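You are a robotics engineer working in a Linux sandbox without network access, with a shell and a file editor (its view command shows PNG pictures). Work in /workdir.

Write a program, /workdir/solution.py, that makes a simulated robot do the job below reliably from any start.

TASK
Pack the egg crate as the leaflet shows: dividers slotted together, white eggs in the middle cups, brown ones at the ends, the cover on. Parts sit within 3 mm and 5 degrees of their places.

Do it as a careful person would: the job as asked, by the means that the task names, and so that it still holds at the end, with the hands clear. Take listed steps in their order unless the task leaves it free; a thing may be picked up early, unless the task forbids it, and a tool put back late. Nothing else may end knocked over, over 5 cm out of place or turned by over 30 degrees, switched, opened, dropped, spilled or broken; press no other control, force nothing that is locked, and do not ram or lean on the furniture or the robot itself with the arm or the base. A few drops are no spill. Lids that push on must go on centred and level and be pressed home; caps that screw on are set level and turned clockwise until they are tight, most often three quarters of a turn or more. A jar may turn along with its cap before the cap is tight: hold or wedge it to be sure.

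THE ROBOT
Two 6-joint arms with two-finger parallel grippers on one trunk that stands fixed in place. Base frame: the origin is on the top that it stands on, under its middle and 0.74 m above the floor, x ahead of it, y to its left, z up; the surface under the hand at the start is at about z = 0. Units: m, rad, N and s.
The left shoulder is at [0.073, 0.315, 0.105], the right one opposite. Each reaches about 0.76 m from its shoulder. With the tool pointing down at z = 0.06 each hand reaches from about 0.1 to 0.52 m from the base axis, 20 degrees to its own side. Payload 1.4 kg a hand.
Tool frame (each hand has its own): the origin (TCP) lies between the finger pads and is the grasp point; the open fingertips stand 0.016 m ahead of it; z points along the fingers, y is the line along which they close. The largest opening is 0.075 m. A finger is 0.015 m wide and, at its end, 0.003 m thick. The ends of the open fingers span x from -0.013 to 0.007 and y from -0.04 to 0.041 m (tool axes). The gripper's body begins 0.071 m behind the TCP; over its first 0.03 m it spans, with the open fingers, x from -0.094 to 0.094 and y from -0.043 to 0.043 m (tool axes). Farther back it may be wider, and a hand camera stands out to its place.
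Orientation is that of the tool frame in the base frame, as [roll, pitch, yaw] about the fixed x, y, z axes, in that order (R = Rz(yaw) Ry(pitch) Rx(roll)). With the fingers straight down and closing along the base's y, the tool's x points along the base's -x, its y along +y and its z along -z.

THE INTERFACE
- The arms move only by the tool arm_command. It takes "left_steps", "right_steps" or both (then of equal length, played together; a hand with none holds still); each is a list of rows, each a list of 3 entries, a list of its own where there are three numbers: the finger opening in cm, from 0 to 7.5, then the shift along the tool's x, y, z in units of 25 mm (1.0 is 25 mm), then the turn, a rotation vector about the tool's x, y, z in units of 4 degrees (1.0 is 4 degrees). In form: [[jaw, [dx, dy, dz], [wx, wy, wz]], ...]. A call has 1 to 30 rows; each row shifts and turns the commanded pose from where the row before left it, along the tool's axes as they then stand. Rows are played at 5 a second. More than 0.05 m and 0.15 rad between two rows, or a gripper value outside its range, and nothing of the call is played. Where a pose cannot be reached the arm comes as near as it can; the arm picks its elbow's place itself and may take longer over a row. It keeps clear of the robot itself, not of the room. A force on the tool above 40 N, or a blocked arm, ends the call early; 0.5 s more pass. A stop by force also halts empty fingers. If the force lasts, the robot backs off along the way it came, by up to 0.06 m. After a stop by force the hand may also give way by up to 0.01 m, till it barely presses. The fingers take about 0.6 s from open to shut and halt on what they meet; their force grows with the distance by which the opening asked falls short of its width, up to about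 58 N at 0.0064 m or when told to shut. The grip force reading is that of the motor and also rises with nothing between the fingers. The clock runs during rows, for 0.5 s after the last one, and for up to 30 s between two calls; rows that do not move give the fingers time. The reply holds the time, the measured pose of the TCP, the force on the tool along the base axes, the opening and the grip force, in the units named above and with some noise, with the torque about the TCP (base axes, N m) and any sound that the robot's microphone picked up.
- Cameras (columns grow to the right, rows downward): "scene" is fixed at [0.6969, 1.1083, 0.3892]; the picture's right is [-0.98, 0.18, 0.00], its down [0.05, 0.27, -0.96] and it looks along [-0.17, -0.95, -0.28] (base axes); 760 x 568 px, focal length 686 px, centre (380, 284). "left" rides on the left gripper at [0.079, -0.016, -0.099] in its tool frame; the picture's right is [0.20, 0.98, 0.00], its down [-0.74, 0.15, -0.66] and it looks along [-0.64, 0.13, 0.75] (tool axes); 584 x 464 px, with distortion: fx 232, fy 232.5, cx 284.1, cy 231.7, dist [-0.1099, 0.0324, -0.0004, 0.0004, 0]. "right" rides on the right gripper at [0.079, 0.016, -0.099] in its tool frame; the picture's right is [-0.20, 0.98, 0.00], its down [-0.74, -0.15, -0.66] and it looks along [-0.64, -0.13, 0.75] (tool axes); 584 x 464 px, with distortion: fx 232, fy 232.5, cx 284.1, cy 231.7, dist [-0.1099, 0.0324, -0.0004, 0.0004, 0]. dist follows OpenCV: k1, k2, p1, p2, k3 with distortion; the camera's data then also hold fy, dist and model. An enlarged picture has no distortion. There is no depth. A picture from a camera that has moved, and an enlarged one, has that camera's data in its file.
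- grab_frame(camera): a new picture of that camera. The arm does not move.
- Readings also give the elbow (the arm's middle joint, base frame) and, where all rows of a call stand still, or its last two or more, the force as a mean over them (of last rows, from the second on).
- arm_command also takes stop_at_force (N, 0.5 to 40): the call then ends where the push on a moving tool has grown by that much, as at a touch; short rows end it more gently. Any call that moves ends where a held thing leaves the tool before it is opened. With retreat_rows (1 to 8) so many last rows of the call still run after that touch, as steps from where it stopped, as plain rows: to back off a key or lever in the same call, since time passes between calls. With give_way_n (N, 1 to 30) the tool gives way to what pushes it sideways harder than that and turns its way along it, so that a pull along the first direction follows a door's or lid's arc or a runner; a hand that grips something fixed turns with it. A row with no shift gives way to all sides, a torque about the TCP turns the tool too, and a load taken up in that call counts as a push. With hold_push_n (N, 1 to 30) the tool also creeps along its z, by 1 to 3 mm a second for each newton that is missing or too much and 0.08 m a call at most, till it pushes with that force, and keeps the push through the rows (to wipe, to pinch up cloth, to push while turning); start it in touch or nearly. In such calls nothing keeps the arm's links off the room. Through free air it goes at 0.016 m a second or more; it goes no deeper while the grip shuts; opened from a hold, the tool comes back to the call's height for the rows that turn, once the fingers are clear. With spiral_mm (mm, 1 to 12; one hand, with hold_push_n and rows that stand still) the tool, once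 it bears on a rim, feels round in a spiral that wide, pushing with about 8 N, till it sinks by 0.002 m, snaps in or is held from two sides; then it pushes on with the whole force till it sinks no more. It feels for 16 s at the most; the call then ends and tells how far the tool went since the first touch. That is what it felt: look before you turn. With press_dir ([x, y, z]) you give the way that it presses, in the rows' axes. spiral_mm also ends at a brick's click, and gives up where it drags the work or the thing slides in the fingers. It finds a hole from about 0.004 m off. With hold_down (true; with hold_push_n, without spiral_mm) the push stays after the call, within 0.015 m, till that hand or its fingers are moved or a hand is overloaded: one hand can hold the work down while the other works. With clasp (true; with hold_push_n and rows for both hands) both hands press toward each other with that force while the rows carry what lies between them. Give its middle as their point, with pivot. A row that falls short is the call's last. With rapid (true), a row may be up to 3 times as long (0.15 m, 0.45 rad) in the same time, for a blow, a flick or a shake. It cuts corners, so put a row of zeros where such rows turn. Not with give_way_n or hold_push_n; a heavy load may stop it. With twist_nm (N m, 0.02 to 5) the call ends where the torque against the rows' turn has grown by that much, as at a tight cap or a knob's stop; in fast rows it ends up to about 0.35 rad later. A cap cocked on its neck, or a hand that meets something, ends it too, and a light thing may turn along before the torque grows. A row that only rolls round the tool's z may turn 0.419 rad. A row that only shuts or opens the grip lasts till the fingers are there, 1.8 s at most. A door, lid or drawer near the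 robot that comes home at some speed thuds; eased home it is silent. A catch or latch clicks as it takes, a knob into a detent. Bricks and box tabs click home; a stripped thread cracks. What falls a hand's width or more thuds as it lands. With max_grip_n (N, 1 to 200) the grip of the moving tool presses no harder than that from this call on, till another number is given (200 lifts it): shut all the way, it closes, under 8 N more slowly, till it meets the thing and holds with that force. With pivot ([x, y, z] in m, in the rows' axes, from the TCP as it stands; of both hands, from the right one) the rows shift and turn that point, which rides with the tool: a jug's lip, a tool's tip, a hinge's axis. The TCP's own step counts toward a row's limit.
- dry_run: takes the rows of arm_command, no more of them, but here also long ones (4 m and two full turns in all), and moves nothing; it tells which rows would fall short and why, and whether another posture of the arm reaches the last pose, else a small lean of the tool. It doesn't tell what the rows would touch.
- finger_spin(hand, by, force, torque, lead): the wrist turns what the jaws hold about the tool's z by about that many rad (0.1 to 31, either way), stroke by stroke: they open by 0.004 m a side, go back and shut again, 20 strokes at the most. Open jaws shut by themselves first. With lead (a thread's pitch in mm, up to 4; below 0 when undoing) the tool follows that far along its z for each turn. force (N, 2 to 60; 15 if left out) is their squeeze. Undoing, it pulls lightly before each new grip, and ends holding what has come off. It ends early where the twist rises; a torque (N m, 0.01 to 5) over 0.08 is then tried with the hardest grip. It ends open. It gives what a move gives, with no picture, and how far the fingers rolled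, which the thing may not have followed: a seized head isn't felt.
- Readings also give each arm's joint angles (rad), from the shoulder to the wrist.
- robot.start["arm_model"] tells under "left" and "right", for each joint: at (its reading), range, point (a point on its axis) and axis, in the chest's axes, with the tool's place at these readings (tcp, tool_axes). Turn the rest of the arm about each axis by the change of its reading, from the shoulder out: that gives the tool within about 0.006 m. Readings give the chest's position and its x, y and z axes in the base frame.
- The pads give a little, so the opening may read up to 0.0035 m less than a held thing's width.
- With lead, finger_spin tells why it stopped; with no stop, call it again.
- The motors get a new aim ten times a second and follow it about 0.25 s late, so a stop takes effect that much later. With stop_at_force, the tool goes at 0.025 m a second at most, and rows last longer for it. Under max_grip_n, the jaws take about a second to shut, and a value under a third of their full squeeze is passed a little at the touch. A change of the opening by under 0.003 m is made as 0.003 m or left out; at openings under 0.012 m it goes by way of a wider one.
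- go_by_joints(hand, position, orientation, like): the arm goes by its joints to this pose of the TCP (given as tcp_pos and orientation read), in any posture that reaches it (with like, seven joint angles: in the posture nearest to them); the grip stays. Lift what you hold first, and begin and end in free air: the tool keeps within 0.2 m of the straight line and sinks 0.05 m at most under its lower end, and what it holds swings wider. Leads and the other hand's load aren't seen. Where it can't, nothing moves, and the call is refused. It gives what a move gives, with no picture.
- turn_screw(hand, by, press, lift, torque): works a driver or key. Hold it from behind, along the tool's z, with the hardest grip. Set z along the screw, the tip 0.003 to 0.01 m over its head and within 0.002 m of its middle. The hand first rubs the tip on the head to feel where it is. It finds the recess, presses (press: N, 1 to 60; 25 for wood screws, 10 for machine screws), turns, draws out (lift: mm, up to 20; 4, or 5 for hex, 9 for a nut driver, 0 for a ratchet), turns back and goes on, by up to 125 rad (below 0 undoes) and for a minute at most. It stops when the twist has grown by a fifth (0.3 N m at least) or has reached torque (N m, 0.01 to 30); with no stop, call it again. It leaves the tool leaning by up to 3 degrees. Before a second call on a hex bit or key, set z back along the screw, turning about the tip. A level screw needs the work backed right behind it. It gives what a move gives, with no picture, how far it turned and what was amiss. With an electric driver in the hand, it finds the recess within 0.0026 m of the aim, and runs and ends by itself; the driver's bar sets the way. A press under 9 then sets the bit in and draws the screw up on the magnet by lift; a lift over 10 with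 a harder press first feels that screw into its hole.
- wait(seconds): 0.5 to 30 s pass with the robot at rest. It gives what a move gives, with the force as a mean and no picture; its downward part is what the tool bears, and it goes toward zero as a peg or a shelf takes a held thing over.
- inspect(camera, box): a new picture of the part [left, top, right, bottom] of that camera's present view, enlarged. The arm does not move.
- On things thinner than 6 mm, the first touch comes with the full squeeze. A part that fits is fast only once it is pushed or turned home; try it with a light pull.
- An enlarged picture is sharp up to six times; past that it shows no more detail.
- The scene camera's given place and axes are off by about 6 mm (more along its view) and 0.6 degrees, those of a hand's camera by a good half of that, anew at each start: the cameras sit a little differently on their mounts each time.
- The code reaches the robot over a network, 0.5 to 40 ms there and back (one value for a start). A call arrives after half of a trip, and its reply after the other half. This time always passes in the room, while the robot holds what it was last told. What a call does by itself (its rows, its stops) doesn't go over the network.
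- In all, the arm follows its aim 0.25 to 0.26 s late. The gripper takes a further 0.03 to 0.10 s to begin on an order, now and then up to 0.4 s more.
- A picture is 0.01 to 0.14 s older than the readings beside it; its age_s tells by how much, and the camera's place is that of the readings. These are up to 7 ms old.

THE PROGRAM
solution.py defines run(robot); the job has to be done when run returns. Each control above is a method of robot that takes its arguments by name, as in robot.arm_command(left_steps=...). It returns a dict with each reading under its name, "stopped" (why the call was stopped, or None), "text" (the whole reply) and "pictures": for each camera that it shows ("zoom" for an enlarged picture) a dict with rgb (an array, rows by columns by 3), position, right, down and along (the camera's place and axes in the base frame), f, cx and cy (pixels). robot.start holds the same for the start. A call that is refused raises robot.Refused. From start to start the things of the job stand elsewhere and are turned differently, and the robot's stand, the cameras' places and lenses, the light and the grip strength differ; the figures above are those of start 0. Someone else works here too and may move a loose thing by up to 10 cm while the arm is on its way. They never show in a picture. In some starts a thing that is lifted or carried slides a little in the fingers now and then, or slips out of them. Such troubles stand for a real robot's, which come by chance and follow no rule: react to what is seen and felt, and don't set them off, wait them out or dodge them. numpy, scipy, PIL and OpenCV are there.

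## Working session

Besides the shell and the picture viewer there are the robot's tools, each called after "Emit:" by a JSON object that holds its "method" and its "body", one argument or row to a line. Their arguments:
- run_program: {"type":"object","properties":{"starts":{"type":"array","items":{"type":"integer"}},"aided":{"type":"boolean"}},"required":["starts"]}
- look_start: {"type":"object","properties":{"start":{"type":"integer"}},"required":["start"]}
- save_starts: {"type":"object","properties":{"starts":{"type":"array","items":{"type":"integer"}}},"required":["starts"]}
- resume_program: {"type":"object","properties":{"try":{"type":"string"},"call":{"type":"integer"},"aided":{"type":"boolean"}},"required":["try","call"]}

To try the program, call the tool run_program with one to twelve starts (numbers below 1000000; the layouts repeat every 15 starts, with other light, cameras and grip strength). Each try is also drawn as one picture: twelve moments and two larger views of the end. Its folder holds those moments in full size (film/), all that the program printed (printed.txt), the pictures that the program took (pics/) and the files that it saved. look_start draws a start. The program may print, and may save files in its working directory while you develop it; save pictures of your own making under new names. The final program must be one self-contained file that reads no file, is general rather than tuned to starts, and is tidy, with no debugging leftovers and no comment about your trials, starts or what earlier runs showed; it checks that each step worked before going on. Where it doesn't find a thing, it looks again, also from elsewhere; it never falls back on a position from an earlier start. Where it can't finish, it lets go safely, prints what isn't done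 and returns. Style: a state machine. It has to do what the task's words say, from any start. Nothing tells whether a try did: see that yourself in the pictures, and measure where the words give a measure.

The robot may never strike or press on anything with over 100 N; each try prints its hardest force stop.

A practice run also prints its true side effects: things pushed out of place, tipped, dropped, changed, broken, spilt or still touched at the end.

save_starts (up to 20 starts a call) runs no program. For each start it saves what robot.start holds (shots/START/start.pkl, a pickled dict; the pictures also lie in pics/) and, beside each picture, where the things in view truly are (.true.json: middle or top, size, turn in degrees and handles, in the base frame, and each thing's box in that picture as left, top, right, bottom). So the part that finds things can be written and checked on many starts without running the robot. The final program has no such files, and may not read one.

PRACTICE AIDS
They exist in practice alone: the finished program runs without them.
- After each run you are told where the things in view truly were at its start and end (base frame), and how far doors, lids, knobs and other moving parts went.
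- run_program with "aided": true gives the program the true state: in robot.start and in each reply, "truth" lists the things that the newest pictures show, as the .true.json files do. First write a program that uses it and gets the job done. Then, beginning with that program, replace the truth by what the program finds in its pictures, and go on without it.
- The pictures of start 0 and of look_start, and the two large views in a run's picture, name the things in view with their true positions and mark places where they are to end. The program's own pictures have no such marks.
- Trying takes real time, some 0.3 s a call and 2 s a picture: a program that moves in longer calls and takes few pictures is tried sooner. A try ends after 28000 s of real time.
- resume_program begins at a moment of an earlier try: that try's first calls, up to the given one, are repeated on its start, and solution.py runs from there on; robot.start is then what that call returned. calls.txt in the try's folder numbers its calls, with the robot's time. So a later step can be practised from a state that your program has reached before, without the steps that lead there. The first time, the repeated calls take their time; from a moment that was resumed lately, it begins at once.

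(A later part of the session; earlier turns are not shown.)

```bash
cd /workdir; cat src/05_robot.py src/06_map.py src/07_arm.py
```

```text
# ---------------------------------------------------------------- the robot's build

SIDES = {"left": 1, "right": -1}
SHOULDER = mm(60, 300, 105)
SHOULDER_OFFSET, UPPER_ARM, FOREARM, WRIST_LINK = mm(20, 264, 252.2, 74)
CRANK = 0.2402
WRIST = mm(-44, 0, -166.3)
# Joints: swing, shoulder, elbow, wrist pitch, wrist bend, roll.
JOINT_LOW = np.array([-2.5, -1.536, 0.15, -1.536, -1.536, -2.059])
JOINT_HIGH = np.array([2.5, 2.059, 2.814, 1.536, 1.536, 2.059])
WIDEST = 75 * MM
TIP = 16 * MM
# Cross-sections of a finger: z, then its span in x and in y from the pad's face.
FINGER_LEVELS = mm((16, -7.1, 5.3, 0, 2.7), (-11.1, -29.3, 6, 0.6, 7.3), (-50.7, -63.1, 6.7, 3.3, 23.6))


def shoulder(side):
    return SHOULDER * (1, side, 1)


def inverse_kinematics(T, side):
    """Joint angles for tool poses; NaN where they are out of reach."""
    x, z = T[..., :3, 0], T[..., :3, 2]
    wrist = T[..., :3, 3] + T[..., :3, :3] @ WRIST - shoulder(side)
    heading = np.arctan2(wrist[..., 1], wrist[..., 0])
    out = np.stack([np.cos(heading), np.sin(heading), 0 * heading], -1)
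    bend = np.arcsin(np.clip((z * np.cross(Z, out)).sum(-1), -1, 1))
    pitch = np.arctan2((z * out).sum(-1), z[..., 2]) % (2 * math.pi)
    r = np.hypot(wrist[..., 0], wrist[..., 1]) - SHOULDER_OFFSET - WRIST_LINK * np.sin(pitch)
    h = wrist[..., 2] - WRIST_LINK * np.cos(pitch)
    cosine = (r * r + h * h - UPPER_ARM ** 2 - FOREARM ** 2) / (2 * UPPER_ARM * FOREARM)
    elbow = np.where(np.abs(cosine) <= 1, np.arccos(np.clip(cosine, -1, 1)), np.nan)
    lift = np.arctan2(r, h) - np.arctan2(FOREARM * np.sin(elbow), UPPER_ARM + FOREARM * np.cos(elbow))
    x0 = out * np.cos(pitch)[..., None] - Z * np.sin(pitch)[..., None]
    roll = np.arctan2((np.cross(x0, x) * z).sum(-1), (x0 * x).sum(-1))
    return np.stack([heading, lift, elbow, pitch - lift - elbow - CRANK, bend, roll], -1)


def forward_kinematics(q, side):
    """Tool poses for joint angles, and the corners of the arm from the shoulder to the wrist."""
    heading, lift, elbow, pitch, bend, roll = np.moveaxis(np.asarray(q)[..., None], -2, 0)
    pitch = pitch + lift + elbow + CRANK
    out = X * np.cos(heading) + Y * np.sin(heading)
    joints = [shoulder(side) + SHOULDER_OFFSET * out]
    links = ((UPPER_ARM, lift), (FOREARM * math.sin(CRANK), lift + elbow + CRANK - math.pi / 2),
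             (FOREARM * math.cos(CRANK), lift + elbow + CRANK), (WRIST_LINK, pitch))
    for length, slope in links:
        joints.append(joints[-1] + length * (out * np.sin(slope) + Z * np.cos(slope)))
    z = (out * np.sin(pitch) + Z * np.cos(pitch)) * np.cos(bend) + np.cross(Z, out) * np.sin(bend)
    x0 = out * np.cos(pitch) - Z * np.sin(pitch)
    x = x0 * np.cos(roll) + np.cross(z, x0) * np.sin(roll)
    T = np.zeros(x.shape[:-1] + (4, 4))
    T[..., :3, :3], T[..., 3, 3] = np.stack([x, np.cross(z, x), z], -1), 1
    T[..., :3, 3] = joints[-1] - T[..., :3, :3] @ WRIST
    return T, np.stack(joints, -2)


def slack(q):
    """How far the joints are from their nearest limit; negative out of reach."""
    return np.nan_to_num(np.minimum(q - JOINT_LOW, JOINT_HIGH - q).min(-1), nan=-1.0)


@functools.lru_cache(maxsize=64)
def hand_shape(width, side):
    """The gripper at this opening; only the fingers carry edge points."""
    shape, half = Shape(), width / 2
    for s in (-1, 1):
        for levels in zip(FINGER_LEVELS, FINGER_LEVELS[1:]):
            shape.hull([(x, s * (half + y), z) for z, x0, x1, y0, y1 in levels for x in (x0, x1) for y in (y0, y1)],
                       HAND, 2 * MM)
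        shape.box(mm(-90, 14), s * np.array([0, half + 28 * MM]), mm(-72, -52), HAND, 0)
    shape.box(mm(-94, 14), mm(-48, 48), mm(-96, -72), HAND, 0)
    shape.box(mm(-78, -10), mm(-36, 36), mm(-136, -96), HAND, 0)
    shape.box(mm(-120, -10), mm(-36, 36), mm(-200, -136), HAND, 0)
    return shape.box(mm(82, 106), mm(-14, 14) - side * 16 * MM, mm(-130, -103), HAND, 0)


@functools.lru_cache(maxsize=64)
def hand_points(width, side):
    """Points over the gripper's surface, closest at the fingertips."""
    points = []
    for z in mm(16, 11, 5, -2, -11, -24, -37, -50.7):
        x0, x1, y0, y1 = (np.interp(-z, -FINGER_LEVELS[:, 0], FINGER_LEVELS[:, k]) for k in range(1, 5))
        points += [(x, s * (width / 2 + y), z) for x in np.linspace(x0, x1, 4) for y in (y0, y1) for s in (-1, 1)]
    ys = np.linspace(-1, 1, 5)
    points += itertools.product(np.linspace(-90, 14, 5) * MM, ys * (width / 2 + 28 * MM), mm(-54, -72))
    points += itertools.product(np.linspace(-94, 14, 3) * MM, ys[::2] * 48 * MM, mm(-74, -98))
    points += itertools.product(mm(-124, -65, -4), mm(-42, 42), mm(-134, -200))
    points += itertools.product(mm(20, 50, 76, 94, 112), mm(-19, 0, 19) - side * 16 * MM, mm(-134, -92))
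    return np.array(points)


def limb(a, b, radius):
    """An eight-sided bar from a to b."""
    ring = [(radius * math.cos(t), radius * math.sin(t)) for t in np.arange(8) * math.pi / 4]
    ends = (-0.6 * radius, np.linalg.norm(b - a) + 0.6 * radius)
    return Body(Shape().hull([(x, y, z) for x, y in ring for z in ends], HAND, 0), pose(swing(Z, b - a), a))


LIMB_RADIUS = 42 * MM
TRUNK = [limb(mm(0, 0, 0), mm(0, 0, 45), 50 * MM), limb(mm(0, 0, 70), mm(-170, 0, 540), 30 * MM)]
TRUNK += [limb(shoulder(side) * (1, 1, 0), shoulder(side), 55 * MM) for side in SIDES.values()]


# ---------------------------------------------------------------- the map

class Estimate:
    """A pose that the map keeps up to date."""

    def __init__(self, T, index):
        self.T, self.index = T, index


class Map:
    """A Kalman filter over the poses of the scene camera and the things, and the errors of the hands.

    A frame is anything with a pose `T` that follows from its list of `estimates`."""

    def __init__(self):
        self.cov, self.estimates = np.zeros((0, 0)), []

    def add(self, T, doubt):
        self.estimates.append(Estimate(T, slice(len(self.cov), len(self.cov) + 6)))
        self.cov = block_diag(self.cov, doubt)
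        return self.estimates[-1]

    def fade(self, estimate, share, doubt):
        """Keeps this share of what is known about an estimate's error and adds new doubt."""
        self.cov[estimate.index] *= share
        self.cov[:, estimate.index] *= share
        self.cov[estimate.index, estimate.index] += doubt

    def jacobian(self, frame, origin):
        """How the frame, as seen from `origin`, moves with each estimate."""
        T, base = frame.T, origin.T
        J = np.zeros((6, len(self.cov)))
        for estimate in {*frame.estimates, *origin.estimates}:
            kept = estimate.T
            for k, step in enumerate(1e-5 * np.eye(6)):
                estimate.T = nudged(kept, step)
                J[:, estimate.index.start + k] = gap(T, base @ inv(origin.T) @ frame.T) / 1e-5
            estimate.T = kept
        return J

    def doubt(self, frame, origin):
        J = self.jacobian(frame, origin)
        return J @ self.cov @ J.T + spread(0.1 * MM, 0.05 * DEG)

    def update(self, frame, origin, miss, noise):
        """Takes in that the frame, as seen from `origin`, lies off its estimate by `miss`."""
        J = self.jacobian(frame, origin)
        gain = np.linalg.solve(J @ self.cov @ J.T + noise, J @ self.cov).T
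        self.cov -= gain @ J @ self.cov
        self.cov = (self.cov + self.cov.T) / 2
        step = gain @ miss
        for estimate in self.estimates:
            estimate.T = nudged(estimate.T, step[estimate.index])


class Table:
    """The frame of the things that stand by themselves."""
    T, estimates, known = np.eye(4), [], True


def resting(shift, yaw):
    """Doubt about a thing that stands flat."""
    return spread([shift, shift, 0.3 * MM], [0.1 * DEG, 0.1 * DEG, yaw])


class Place:
    """A slot, a cup or another seat on a holder, and the kind of thing that it takes."""

    def __init__(self, holder, kind, offset):
        self.holder, self.kind, self.offset = holder, kind, offset

    @property
    def T(self):
        return self.holder.T @ self.offset


class Thing:
    """A part of the scene. Its estimate is its pose on its `holder`: the table, another thing or a hand."""

    def __init__(self, chart, name):
        self.chart, self.name, self.holder, self.place, self.found = chart, name, Table, None, False
        self.estimate = chart.add(np.eye(4), np.eye(6))

    @property
    def shape(self):
        return SHAPES[self.name]

    @property
    def known(self):
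        return self.found and self.holder.known

    @property
    def T(self):
        return self.holder.T @ self.estimate.T

    @property
    def estimates(self):
        return [self.estimate, *self.holder.estimates]

    @property
    def at(self):
        return self.T[:3, 3]

    def body(self):
        return Body(self.shape, self.T)

    def put(self, holder, T, doubt, place=None):
        """Starts afresh from pose T on that holder, with the doubt along the holder's axes."""
        self.holder, self.estimate.T, self.place, self.found = holder, T, place, True
        self.chart.fade(self.estimate, 0, doubt)

    def loosen(self, doubt):
        """Adds doubt given along the base axes."""
        self.chart.fade(self.estimate, 1, turned(doubt, self.holder.T[:3, :3].T))


class SceneCamera:
    """The fixed camera, which sits a little off its given place."""

    def __init__(self, robot, chart):
        self.name, self.whole = "scene", View(robot.start["pictures"]["scene"])
        self.estimates = [chart.add(self.whole.T, turned(spread(mm(6, 6, 9), 0.6 * DEG), self.whole.T))]

    @property
    def T(self):
        return self.estimates[0].T

    def took(self, view):
        view.camera, view.T = self, self.T
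        return view


# ---------------------------------------------------------------- the arms

ROW_SHIFT, ROW_TURN = 25 * MM, 4 * DEG
POSTURE_DOUBT = spread(2.5 * MM, 0.7 * DEG)
PLAY = spread(0.3 * MM, 0.1 * DEG)


class Setback(Exception):
    """A step didn't work; the job looks at how things stand and tries again."""


def key_width(width):
    return round(width / (0.5 * MM)) * 0.5 * MM


def distance_between(A, B):
    d = gap(A, B)
    return math.hypot(np.linalg.norm(d[:3]), 0.25 * np.linalg.norm(d[3:]))


def eased(count):
    """Shares of a way for so many rows, slow at both ends."""
    speed = np.minimum(np.minimum(np.arange(count) + 0.5, count - np.arange(count) - 0.5), 2.0)
    return np.cumsum(speed) / speed.sum()


class HandCamera:
    """The camera on a gripper. Its mount is found from where the fingers show."""

    def __init__(self, arm, chart, picture):
        self.arm, self.name, self.whole = arm, arm.name, View(picture)
        self.given = inv(arm.read) @ self.whole.T
        self.mount = chart.add(self.given, spread(mm(3.5, 2.5, 3.5), 0.35 * DEG))
        self.estimates = [self.mount, *arm.estimates]

    @property
    def T(self):
        return self.arm.T @ self.mount.T

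    def took(self, view):
        self.arm.read = view.T @ inv(self.given)
        self.arm.drift()
        view.camera, view.T = self, self.T
        return view


class Arm:
    """One arm: `aim` is the pose commanded, `read` the pose read and `T` the true pose as far as it is known."""
    known = True

    def __init__(self, robot, chart, name):
        self.robot, self.chart, self.name, self.side = robot, chart, name, SIDES[name]
        self.take(robot.start)
        self.aim = self.home = self.last_seen = self.read
        self.jaw, self.load = WIDEST, None
        self.steady = chart.add(np.eye(4), spread(5 * MM, np.array([2, 2, 3]) * DEG))
        self.varying = chart.add(np.eye(4), POSTURE_DOUBT)
        self.estimates = [self.steady, self.varying]
        self.camera = HandCamera(self, chart, robot.start["pictures"][name])

    def take(self, reply):
        R = Rotation.from_euler("xyz", reply[f"{self.name}_orientation"]).as_matrix()
        self.read = pose(R, reply[f"{self.name}_tcp_pos"])
        self.width, self.squeeze = reply[f"{self.name}_grip_width"], reply[f"{self.name}_grasp_force"]
        self.force = np.array(reply[f"{self.name}_ft_force"])

    def true_for(self, read):
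        T = read @ self.steady.T
        T[..., :3, :3] = self.varying.T[:3, :3] @ T[..., :3, :3]
        T[..., :3, 3] += self.varying.T[:3, 3]
        return T

    def read_for(self, true):
        T = np.array(true)
        T[..., :3, :3] = self.varying.T[:3, :3].T @ T[..., :3, :3]
        T[..., :3, 3] -= self.varying.T[:3, 3]
        return T @ inv(self.steady.T)

    @property
    def T(self):
        return self.true_for(self.read)

    @property
    def at(self):
        return self.T[:3, 3]

    def joints(self, true):
        return inverse_kinematics(self.read_for(true), self.side)

    def hovering(self, tools, height, pivot=None):
        """True tool poses raised by a height, and leaned outward about the pivot as far as the joints need it."""
        tools = pose(p=Z * height) @ tools.reshape(-1, 4, 4)
        pivots = tools[:, :3, 3] if pivot is None else pivot + Z * height
        axes = unit(np.cross(tools[:, :3, 3] - shoulder(self.side), Z))
        result = tools.copy()
        for lean in np.arange(1.5 * DEG, height * 0.22 * DEG / MM, 1.5 * DEG):
            short = slack(self.joints(result)) < 0.05
            if short.any():
                R = turn(axes * lean)
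                result[short, :3, :3] = (R @ tools[:, :3, :3])[short]
                result[short, :3, 3] = (np.einsum("nij,nj->ni", R, tools[:, :3, 3] - pivots) + pivots)[short]
        return result

    def drift(self):
        """The part of the hand's error that goes with the posture is forgotten as the arm moves on."""
        way = distance_between(self.last_seen, self.read)
        if way > 0.3 * MM:
            share = math.exp(-0.5 * (way / 0.22) ** 2)
            self.varying.T = between(np.eye(4), self.varying.T, share)
            self.chart.fade(self.varying, share, (1 - share ** 2) * POSTURE_DOUBT + PLAY)
            self.last_seen = self.read

    def body(self):
        return Body(hand_shape(key_width(self.width), self.side), self.T)

    def bodies(self):
        corners = forward_kinematics(np.nan_to_num(inverse_kinematics(self.read, self.side)), self.side)[1]
        return [self.body(), *(limb(a, b, LIMB_RADIUS) for a, b in zip(corners, corners[1:]))]

    # ---- moving

    def play(self, aims, **options):
        """Plays one row for each pose."""
        for first in range(0, len(aims), 30):
            rows = []
            for aim in aims[first:first + 30]:
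                step = inv(self.aim) @ aim
                rows.append([self.jaw * 100, (step[:3, 3] / ROW_SHIFT).tolist(),
                             (turn_vector(step[:3, :3]) / ROW_TURN).tolist()])
                self.aim = aim
            reply = self.robot.arm_command(**{f"{self.name}_steps": rows}, **options)
            self.take(reply)
            if reply["stopped"] or distance_between(self.aim, self.read) > 40 * MM:
                self.aim = self.read
                raise Setback(f"the {self.name} arm stopped: {reply['stopped'] or 'it fell short'}")

    def shift(self, d, pace=20 * MM):
        """Shifts and turns the hand along a straight line, by the base axes."""
        way = max(np.linalg.norm(d[:3]) / pace, np.linalg.norm(d[3:]) / min(4 * pace, 0.12))
        count = math.ceil(way) + (2 if way > 1 else 0)
        start = self.aim
        self.play([nudged(start, d * share) for share in eased(max(count, 1))] + [nudged(start, d)])

    def rise(self, height, pace=20 * MM):
        self.shift(np.r_[0, 0, height, 0, 0, 0], pace)

    def move(self, goal, pace=20 * MM):
        self.shift(gap(self.read, self.read_for(goal)), pace)

    def settle(self, goal, shift=0.8 * MM, tilt=0.4 * DEG, tries=5):
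        """Works against friction and sag until the hand is at the goal; tells whether it got there."""
        for attempt in range(tries + 1):
            miss = gap(self.read, self.read_for(goal))
            if np.linalg.norm(miss[:3]) < shift and np.linalg.norm(miss[3:]) < tilt:
                return True
            if attempt == tries or np.linalg.norm(gap(self.read, self.aim)[:3]) > 15 * MM:
                return False
            self.shift(miss)

    def grip(self, width, force=200):
        self.jaw = width
        self.play([self.aim], max_grip_n=force)

    # ---- keeping clear

    def clearance(self, tools, width, bodies, load=None, cap=35 * MM):
        """For each true tool pose, how far the hand, the arm and these points of a load stay from the bodies."""
        points = hand_points(key_width(width), self.side)
        points = points if load is None else np.vstack([points, load])
        points = points @ tools[:, :3, :3].swapaxes(1, 2) + tools[:, None, :3, 3]
        corners = forward_kinematics(np.nan_to_num(self.joints(tools)), self.side)[1]
        arm = np.concatenate([corners[:, 1:], *(corners[:, 2:3] * k + corners[:, 3:4] * (1 - k) for k in (0.25, 0.5, 0.75))], 1)
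        result = np.minimum(np.minimum(points[..., 2].min(1), arm[..., 2].min(1) - LIMB_RADIUS), cap)
        for body in bodies:
            result = np.minimum(result, body.distance(points, cap).min(1))
            result = np.minimum(result, body.distance(arm, cap + LIMB_RADIUS).min(1) - LIMB_RADIUS)
        return result

    def load_points(self):
        if self.load is not None:
            points = self.load.shape.points
            return apply(self.load.estimate.T, points[::len(points) // 250 + 1])

    def routes(self, start, goal):
        """Lists of postures that lead from one to the other, the short ones first."""
        def raised(q):
            T = forward_kinematics(q, self.side)[0]
            lifted = [inverse_kinematics(shifted(T, Z * h), self.side) for h in mm(25, 50, 90)]
            return lifted + [q + (0, -up, fold, pitch, 0, 0) for up, fold, pitch in
                             ((0.15, 0, 0), (0.3, 0, 0), (0.3, 0.2, 0.2), (0.55, 0.2, 0), (0.8, 0.6, 0), (1.0, 0.5, -0.3))]

        def usable(postures):
            return [[]] + [[q] for q in postures if slack(q) > 0.02]

        routes = [[start, *a, *b, goal] for a in usable(raised(start)) for b in usable(raised(goal))]
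        routes += [[start, *a, goal] for a in usable(raised((start + goal) / 2))[1:]]
        routes += [[start, *a, *b, goal] for a, b in zip(*(usable(q + DRAWS[k::8] * 0.35 - (0, 0.3, 0, 0, 0, 0))
                                                           for k, q in enumerate((start, goal))))]
        return sorted(routes, key=lambda route: np.linalg.norm(np.diff(route, axis=0) * (1, 1.3, 1, 0.5, 0.4, 0.3), axis=1).sum())

    def travel(self, goal, bodies, margin=30 * MM, pace=32 * MM):
        """Goes to a true pose along a way that keeps clear of the bodies; tells whether there is one."""
        start, end = inverse_kinematics(self.read, self.side), self.joints(goal)
        if min(slack(start) + 0.2, slack(end)) < 0:
            return False
        for route in self.routes(start, end):
            postures = np.vstack([start, *(np.linspace(a, b, math.ceil(np.abs(b - a).max() / 0.025) + 2)[1:]
                                           for a, b in zip(route, route[1:]))])
            tools = forward_kinematics(postures, self.side)[0]
            turns = np.linalg.norm(turn_vector(tools[1:, :3, :3] @ tools[:-1, :3, :3].swapaxes(1, 2)), axis=1)
            way = np.r_[0, np.cumsum(np.maximum(np.linalg.norm(np.diff(tools[:, :3, 3], axis=0), axis=1), 0.3 * turns))]
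            room = self.clearance(self.true_for(tools), max(self.width, self.jaw), bodies, self.load_points())
            need = np.minimum(room[0] + 0.2 * way, room[-1] + 0.2 * (way[-1] - way)) - 2 * MM
            if (room >= np.minimum(need, margin)).all():
                stops = eased(math.ceil(way[-1] / pace) + 2) * way[-1]
                aims = forward_kinematics(np.column_stack([np.interp(stops, way, q) for q in postures.T]), self.side)[0]
                lag = gap(self.read, self.aim)
                self.play([nudged(aim, lag * max(0, 0.75 - k / 4)) for k, aim in enumerate(aims)] + [aims[-1]])
                return True
        return False
```

```bash
cd /workdir; cat src/08_world.py src/09_find.py src/10_survey.py
```

```text
# ---------------------------------------------------------------- the scene

FIT_DOUBT = spread(0.15 * MM, 0.06 * DEG)
EGGS, DIVIDERS = ("brown", "white", "egg"), ("long", "short")


def seat_doubt(kind, T, placed):
    """How closely a thing at pose T follows its slot or cup. An egg tilts about a point under its middle."""
    if kind in DIVIDERS:
        return turned(spread(mm(1, 0.4, 0.2), np.array([2, 0.1, 0.5]) * DEG), T)
    if kind in EGGS:
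        return about(spread(0.15 * MM, (3 if placed else 1) * DEG), Z * 7.8 * MM)
    return resting(1 * MM, 0.5 * DEG)


class World:
    """The robot, its cameras and the things that it knows of. Until a cup of the egg board has been
    seen, a stand-in "egg" sits in it."""

    def __init__(self, robot):
        self.robot, self.chart, self.things = robot, Map(), []
        self.scene = SceneCamera(robot, self.chart)
        self.arms = [Arm(robot, self.chart, name) for name in SIDES]
        self.large = [self.add(name) for name in ("leaflet", "cover", "crate", "board", "rack")]
        self.leaflet, self.cover, self.crate, self.board, self.rack = self.large
        self.slots = [Place(self.rack, kind, T) for kind, T in RACK_SLOTS]
        self.cups = [Place(self.board, "egg", pose(p=cup)) for cup in BOARD_CUPS]
        self.goals = [Place(self.crate, kind, T) for kind, T in CRATE_SLOTS]
        self.goals += [Place(self.crate, "brown" if cup[0] else "white", pose(p=cup)) for cup in CRATE_CUPS]
        self.goals.append(Place(self.crate, "cover", pose(p=Z * FLOOR_Z)))
        for place in self.slots + self.cups:
            self.seat(self.add(place.kind), place, place.offset)

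    def add(self, name):
        self.things.append(Thing(self.chart, name))
        return self.things[-1]

    def seat(self, thing, place, T, placed=False):
        thing.put(place.holder, T, seat_doubt(thing.name, T, placed), place)

    def named(self, *names):
        return [thing for thing in self.things if thing.name in names and thing.found]

    def occupant(self, place):
        return next((thing for thing in self.things if thing.place is place and thing.found), None)

    def other(self, arm):
        return self.arms[arm is self.arms[0]]

    def contents(self, thing):
        return [other for other in self.things if other.holder is thing and other.found]

    def whole(self, thing):
        """The shape of a thing with all that sits in it."""
        parts = [Body(part.shape, part.estimate.T) for part in self.contents(thing)]
        return Group([Body(thing.shape, np.eye(4)), *parts]) if parts else thing.shape

    def standing(self, *but):
        return [thing.body() for thing in self.things if thing.known and thing not in but] + TRUNK

    def obstacles(self, arm, *but):
        """What this arm and its load must keep clear of."""
        return self.standing(arm.load, *but) + self.other(arm).bodies()

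    def occluders(self, view, *but):
        bodies = self.standing(*but)
        for arm in self.arms:
            if arm.camera is not view.camera:
                bodies += arm.bodies()
            elif arm not in but:
                bodies.append(arm.body())
        return bodies

    def picture(self, camera, body=None, margin=20 * MM):
        """A new view; with a body, enlarged to show just that."""
        if body is None:
            return camera.took(View(self.robot.grab_frame(camera=camera.name)["pictures"][camera.name]))
        whole = copy.copy(camera.whole)
        whole.T = camera.T
        pixels, size = whole.project(apply(body.T, body.shape.corners)), np.array([whole.width, whole.height])
        low, high = np.clip(pixels.min(0), 0, size), np.clip(pixels.max(0), 0, size)
        half = size / 2 * np.clip(((high - low + 2 * margin * whole.scale(body.at)) / size).max(), 1 / 6, 1)
        middle = np.clip((low + high) / 2, half, size - half)
        box = [int(value) for value in (*(middle - half), *(middle + half))]
        return camera.took(View(self.robot.inspect(camera=camera.name, box=box)["pictures"]["zoom"]))

    def search(self, view, frame, extra=0.0):
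        """Finds a thing or a hand in a view, within its doubt and this much more."""
        view.T = view.camera.T
        doubt = self.chart.doubt(frame, view.camera) + extra
        body, contents = frame.body(), [] if frame in self.arms else self.contents(frame)
        others = self.occluders(view, frame, *contents)
        if not contents:
            return search_pose(view, body, doubt, others)
        T = search_pose(view, Body(self.whole(frame), body.T), doubt, others).T
        return self.fit_alone(view, frame, T, doubt, others)

    def fit_alone(self, view, thing, T, doubt, others):
        """Fits a thing that lies about pose T by its own edges, without those of its contents."""
        others = others + [Body(part.shape, T @ part.estimate.T) for part in self.contents(thing)]
        return fit_pose(view, Body(thing.shape, T), 2 * doubt, others, reaches=(2, 1.5))

    def accept(self, view, frame, fit, jump=None):
        """Enters a fit into the map. A thing that lies well outside its doubt is taken to have made a `jump`."""
        noise = np.linalg.inv(fit.info + np.linalg.inv(spread(0.1, 1.0)))
        miss, noise = gap(frame.T, fit.T) + noise @ fit.pull, 9 * noise + FIT_DOUBT
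        if jump is not None and miss @ np.linalg.solve(self.chart.doubt(frame, view.camera) + noise, miss) > 25:
            frame.loosen(jump)
        self.chart.update(frame, view.camera, miss, noise)
        view.T = view.camera.T

    def observe(self, view, frame, least=0.5, jump=None):
        """Measures a thing or a hand in a view; tells whether it is there, or None if the view can't tell."""
        fit = self.search(view, frame)
        if jump is not None and fit.support < least + 0.2 and fit.expected:
            wider = self.search(view, frame, jump)
            fit = wider if wider.support > fit.support + 0.05 else fit
        if fit.support >= least:
            self.accept(view, frame, fit, jump)
            return True
        return False if fit.expected >= (30 if frame.name in EGGS else 120) else None


# ---------------------------------------------------------------- finding things anywhere

WOODEN = (WOOD, FLOOR, TEAK, HANDLE)
UNSEEN = -0.3


def table_points(spacing):
    """A grid over the table within reach of the arms."""
    points = np.array([(x, y, 0) for x in np.arange(-0.25, 1.0, spacing) for y in np.arange(-0.9, 1.1, spacing)])
    return points[np.min([np.linalg.norm(points - shoulder(side), axis=1) for side in SIDES.values()], 0) < 0.9]


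class Tones:
    """Two things that a view shows by its colours alone, from -1 (no) to 1 (yes): wood, and anything
    bright that isn't the table. Where known bodies stand, both say little."""

    def __init__(self, view, known):
        u, v = np.meshgrid(np.arange(1, view.width, 3), np.arange(1, view.height, 3))
        rays = view.rays(np.c_[u.ravel(), v.ravel()])
        taken = np.isfinite(cast_all(known, view.eye, rays)[0]).reshape(u.shape)
        taken = cv2.resize(taken.astype(np.uint8), (view.width, view.height), interpolation=cv2.INTER_NEAREST)
        self.free = cv2.dilate(taken, np.ones((5, 5))) == 0
        colour = view.smooth(0.7)
        ground = view.project(table_points(30 * MM))
        ground = np.round(ground[view.inside(ground)]).astype(int)
        seen = colour[ground[:, 1], ground[:, 0]] if len(ground) else COLOURS[:1]
        cool = seen[:, 1] + seen[:, 2]
        self.view, self.table = view, np.median(seen[cool <= np.quantile(cool, 0.35)], axis=0)
        self.warmth, light = (colour - self.table)[..., 1:].sum(2), colour[..., 0] - self.table[0]
        solid = np.minimum((self.warmth - 0.2) / 0.08, (light + 0.65) / 0.15)
        tones = np.clip(np.dstack([(self.warmth - 0.65) / 0.15, solid]), -1, 1)
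        self.image = np.where(self.free[..., None], tones, UNSEEN).astype(np.float32)

    def at(self, points):
        pixels = self.view.project(points)
        return np.where(self.view.inside(pixels, 0)[..., None], sample(self.image, pixels), UNSEEN)

    def bare(self, points):
        """Which of these points show as bare table."""
        pixels = self.view.project(points)
        plain = (self.free & (np.abs(self.warmth) < 0.18)).astype(np.float32)
        return self.view.inside(pixels) & (sample(plain, pixels) > 0.5)


@functools.lru_cache(maxsize=2000)
def pattern(shape, azimuth, elevation):
    """Points on and just around a shape as seen from one side, with weights for their tones."""
    middle = (shape.corners.min(0) + shape.corners.max(0)) / 2
    axes = turn(Z * azimuth) @ turn(-Y * elevation)
    eye, span = middle + 0.6 * axes[:, 0], np.abs((shape.corners - middle) @ axes).max(0)
    pitch = np.clip(math.sqrt(span[1] * span[2]) / 6, 7 * MM, 18 * MM)
    a, b = np.meshgrid(*(np.arange(-half - 1.5 * pitch, half + 2 * pitch, pitch) for half in span[1:]))
    rays = unit(middle + a.reshape(-1, 1) * axes[:, 1] + b.reshape(-1, 1) * axes[:, 2] - eye)
    dist, _, surface = shape.cast(eye, rays)
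    hit = np.isfinite(dist)
    egg, paper = isinstance(shape, EggShape), hit & (surface == PAPER)
    on = hit & (np.isin(surface, WOODEN) | egg)
    near = cv2.dilate((hit & ~paper).reshape(a.shape).astype(np.uint8), np.ones((3, 3))).ravel() > 0
    around = near & (~hit | paper)
    wanted = np.where(paper[:, None], (-1, 0.3), (0, -1) if egg else (-0.65, -0.35))
    weights = np.outer(on, (not egg, egg)) / max(on.sum(), 20) + around[:, None] * wanted / max(around.sum(), 20)
    return (eye + rays * np.where(hit, dist, 0.6)[:, None])[on | around], weights[on | around] / 2


def likely_poses(tones, shape, z, azimuths, spacing, least):
    """Upright poses at which the shape's outline agrees best with the tones, the best first."""
    view = tones.view
    places = table_points(spacing) + Z * z
    middle = Z * (shape.corners[:, 2].min() + shape.corners[:, 2].max()) / 2
    size = np.ptp(shape.corners[:, 0]) / 4
    probes = places[:, None] + middle + size * np.array([0 * X, X, -X, Y, -Y, -Z / 2])
    places = places[(tones.at(probes)[..., int(isinstance(shape, EggShape))] > 0).sum(1) >= 2]
    toward = view.eye - places - middle
    bearing = np.arctan2(toward[:, 1], toward[:, 0])
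    level = np.round(np.arcsin(unit(toward)[:, 2]) / (12 * DEG)).clip(1, 7)
    scores = np.zeros((len(places), len(azimuths)))
    for step, (k, azimuth) in itertools.product(set(level), enumerate(azimuths)):
        points, weights = pattern(shape, azimuth, step * 12 * DEG)
        for part in np.array_split(np.flatnonzero(level == step), len(places) // 20000 + 1):
            if len(part) and len(points):
                turned = points @ turn(np.outer(bearing[part] - azimuth, Z)).swapaxes(1, 2)
                scores[part, k] = (tones.at(turned + places[part, None]) * weights).sum((1, 2))
    found = []
    for i, k in zip(*np.unravel_index(np.argsort(-scores, axis=None)[:600], scores.shape)):
        T = flat(*places[i, :2], bearing[i] - azimuths[k], z)
        if scores[i, k] > least and all(np.linalg.norm(T[:3, 3] - U[:3, 3]) > 1.5 * size or abs(math.remainder(
                yaw_of(T) - yaw_of(U), azimuths[-1] + azimuths[0])) > 0.6 for _, U in found):
            found.append((scores[i, k], T))
    return found


# ---------------------------------------------------------------- the survey

BALL = EggShape(BROWN, 24 * MM, 24 * MM, 0.0)
PUSHED = resting(12 * MM, 6 * DEG)
# The share of its edges that must show for a thing to count as found.
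PROOF = {"leaflet": 0.7, "cover": 0.55, "crate": 0.6, "board": 0.5, "rack": 0.55}


def along_ray(view, point, share):
    """Doubt about a point's distance from the camera."""
    ray = np.r_[point - view.eye, 0, 0, 0] * share
    return np.outer(ray, ray)


def in_sight(eye, point, bodies):
    return cast_all(bodies, eye, unit(point - eye)[None])[0][0] > np.linalg.norm(point - eye)


class Stance:
    """A guess at how an egg rests on the table, with the support that the views so far give it."""

    def __init__(self, T, doubt=spread(4 * MM, 14 * DEG), support=0.0):
        self.T, self.doubt, self.support = T, doubt, support

    @staticmethod
    def all_at(point):
        lying = [turn(Z * yaw) @ turn(Y * 84 * DEG) for yaw in np.arange(8) * math.pi / 4]
        return [Stance(pose(R, point)) for R in (np.eye(3), *lying)]

    @property
    def merit(self):
        """Counts against an egg that neither stands nor lies."""
        tilt = angle(self.T[:3, 2], Z)
        return self.support - 0.5 * max(0, min(tilt, abs(tilt - 90 * DEG) - 15 * DEG))

    def refined(self, view, shape, others, stray=2 * MM):
        """The guess after this view, set down on the table along the line of sight."""
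        doubt = self.doubt + spread([stray, stray, 2 * MM], 2 * DEG) + along_ray(view, self.T[:3, 3], 0.03)
        fit = search_pose(view, Body(shape, self.T), doubt, others)
        if fit.info is None:
            return self
        axis = fit.T[:3, 2]
        R = turn(Z * math.atan2(axis[1], axis[0])) @ turn(Y * angle(axis, Z))
        point = view.on_level(view.project(fit.T[:3, 3]), -shape.support(-R[2:])[0] @ R[2])
        doubt = np.linalg.inv(np.linalg.inv(doubt) + fit.info / 9)
        return Stance(pose(R, point), block_diag(np.diag(mm(4, 4, 1) ** 2), doubt[3:, 3:]), self.support + fit.support)


class Survey:
    """Finds the things in whatever views it is given."""

    def __init__(self, world):
        self.world = world

    def missing(self):
        world = self.world
        names = [thing.name for thing in world.things if not thing.found and thing.name not in EGGS]
        return names + [kind for kind, count in EGG_COUNT.items() for _ in range(count - len(world.named(kind)))]

    def eggs_missing(self):
        return any(name in EGGS for name in self.missing())

    def take_in(self, view):
        world = self.world
        if view.camera is not world.scene and view.camera.arm.load is None:
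            world.observe(view, view.camera.arm)
        for thing in reversed(world.large):
            if thing.known and thing.holder is Table:
                self.follow(view, thing)
        tones = Tones(view, world.occluders(view))
        for thing in world.large:
            if not thing.found and self.find(tones, thing):
                view.T = view.camera.T
                tones = Tones(view, world.occluders(view))
        for holder in (world.board, world.crate)[:1 + bool(world.contents(world.crate))]:
            if holder.known and self.eggs_missing():
                self.count_eggs(tones, holder)
        if len(world.named(*EGGS)) < sum(EGG_COUNT.values()):
            view.T = view.camera.T
            self.find_strays(Tones(view, world.occluders(view)))

    # ---- the large things

    def follow(self, view, thing, dim=False):
        """Keeps up with a large thing; it counts as missing once it is seen not to be there.
        Less of it has to show where it is `dim`, in the shadow of the hand."""
        world = self.world
        loose = thing not in (world.board, world.rack)
        if world.observe(view, thing, PROOF[thing.name] - (0.3 if dim else 0.1), PUSHED if loose else None) is False and loose:
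            thing.found = self.confirm(view.camera, thing, thing.T, world.chart.doubt(thing, view.camera) + PUSHED)

    def find(self, tones, thing):
        world, view = self.world, tones.view
        shape, others = world.whole(thing), world.occluders(view)
        two_sided = thing is world.leaflet or thing is not world.board and world.contents(thing)
        azimuths = tuple((np.arange(30 if two_sided else 15) + 0.5) * 12 * DEG)
        fits = []
        for _, T in likely_poses(tones, shape, self.level(thing), azimuths, 15 * MM, 0.3)[:4]:
            if thing is world.crate and two_sided and T[:3, 0] @ thing.T[:3, 0] < 0:
                T = T @ flat(0, 0, math.pi)
            doubt = spread(mm(10, 10, 3), np.array([1.5, 1.5, 6]) * DEG) + along_ray(view, T[:3, 3], 0.05)
            fits.append(search_pose(view, Body(shape, T), doubt, others))
            if fits[-1].support > 0.8 and thing is not world.rack:
                break
        fits = [fit for fit in fits if fit.support > PROOF[thing.name] - 0.15 and fit.count > 100]
        for fit in sorted(fits, key=lambda fit: -fit.support)[:2]:
            doubt = spread(2 * MM, 1.5 * DEG) + along_ray(view, fit.T[:3, 3], 0.02)
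            if self.confirm(view.camera, thing, fit.T, doubt):
                return True
        return False

    def level(self, thing):
        return CRATE_FEET if thing is self.world.crate else 0.0

    def confirm(self, camera, thing, T, doubt):
        """Looks for a large thing about pose T in an enlarged view, and enters it if it is there."""
        world = self.world
        body = Body(world.whole(thing), T)
        view = world.picture(camera, body)
        others = world.occluders(view, thing, *world.contents(thing))
        fit = search_pose(view, body, doubt, others)
        if thing is world.rack:
            flipped = search_pose(view, Body(body.shape, T @ flat(0, 0, math.pi)), doubt, others)
            fit = max(fit, flipped, key=lambda fit: fit.support)
        else:
            fit = world.fit_alone(view, thing, fit.T, doubt, others)
        if fit.support < PROOF[thing.name] or fit.count < 100 or angle(fit.T[:3, 2], Z) > 8 * DEG:
            return False
        thing.put(Table, flat(*fit.T[:2, 3], yaw_of(fit.T), self.level(thing)), resting(0.1, 20 * DEG))
        world.accept(view, thing, fit)
        return True

    # ---- the eggs

    def colour_of(self, view, point, table):
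        """Tells a white egg from a brown one by the colour about its middle."""
        spots = point + np.cross(unit(point - view.eye), DRAWS[:40, :3]) * 5 * MM + Z * 6 * MM
        colours = sample(view.smooth(1.0), view.project(spots)[None])[0] - table
        return "brown" if np.median(colours[:, 1:].sum(1)) > 0.68 else "white"

    def count_eggs(self, tones, holder):
        """Settles what is in those cups of the board or the crate that show well."""
        world = self.world
        cups = [cup for cup in world.cups + world.goals if cup.holder is holder and cup.kind in EGGS
                and world.occupant(cup) not in world.named(*EGG_COUNT)]
        if not any(tones.view.inside(tones.view.project(cup.T[:3, 3]), 20) for cup in cups):
            return
        view = world.picture(tones.view.camera, Body(world.whole(holder), holder.T), 30 * MM)
        if not world.observe(view, holder, 0.4):
            return
        for cup in sorted(cups, key=lambda cup: np.linalg.norm(cup.T[:3, 3] - view.eye)):
            stand_in, middle = world.occupant(cup), cup.T[:3, 3]
            others, colour = world.occluders(view, stand_in), self.colour_of(view, middle, tones.table)
            if not view.inside(view.project(middle), 20) or not in_sight(view.eye, middle + Z * 6 * MM, others):
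                continue
            fit = search_pose(view, Body(SHAPES[colour], cup.T), spread(1 * MM, 3 * DEG), others)
            full = fit.support > 0.55 and fit.count > 22 and colour in self.missing()
            if stand_in and (full or fit.support < 0.3 and fit.expected >= 30):
                world.things.remove(stand_in)
            if full:
                world.seat(world.add(colour), cup, cup.offset)
        if not self.eggs_missing():
            world.things = [thing for thing in world.things if thing.name != "egg"]

    def find_strays(self, tones):
        world, taken = self.world, []
        for _, T in likely_poses(tones, BALL, 24 * MM, (math.pi,), 6 * MM, 0.45)[:4]:
            point = T[:3, 3]
            kind = self.colour_of(tones.view, point, tones.table)
            if kind not in self.missing() or any(np.linalg.norm(point - other) < 40 * MM for other in taken):
                continue
            taken.append(point)
            view = world.picture(tones.view.camera, Body(BALL, T))
            others = world.occluders(view)
            guesses = [guess.refined(view, SHAPES[kind], others) for guess in Stance.all_at(point)]
            best = max(guesses, key=lambda guess: guess.merit)
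            if best.support > 0.6:
                world.add(kind).put(Table, best.T, best.doubt + spread(mm(5, 5, 0), 3 * DEG))
```

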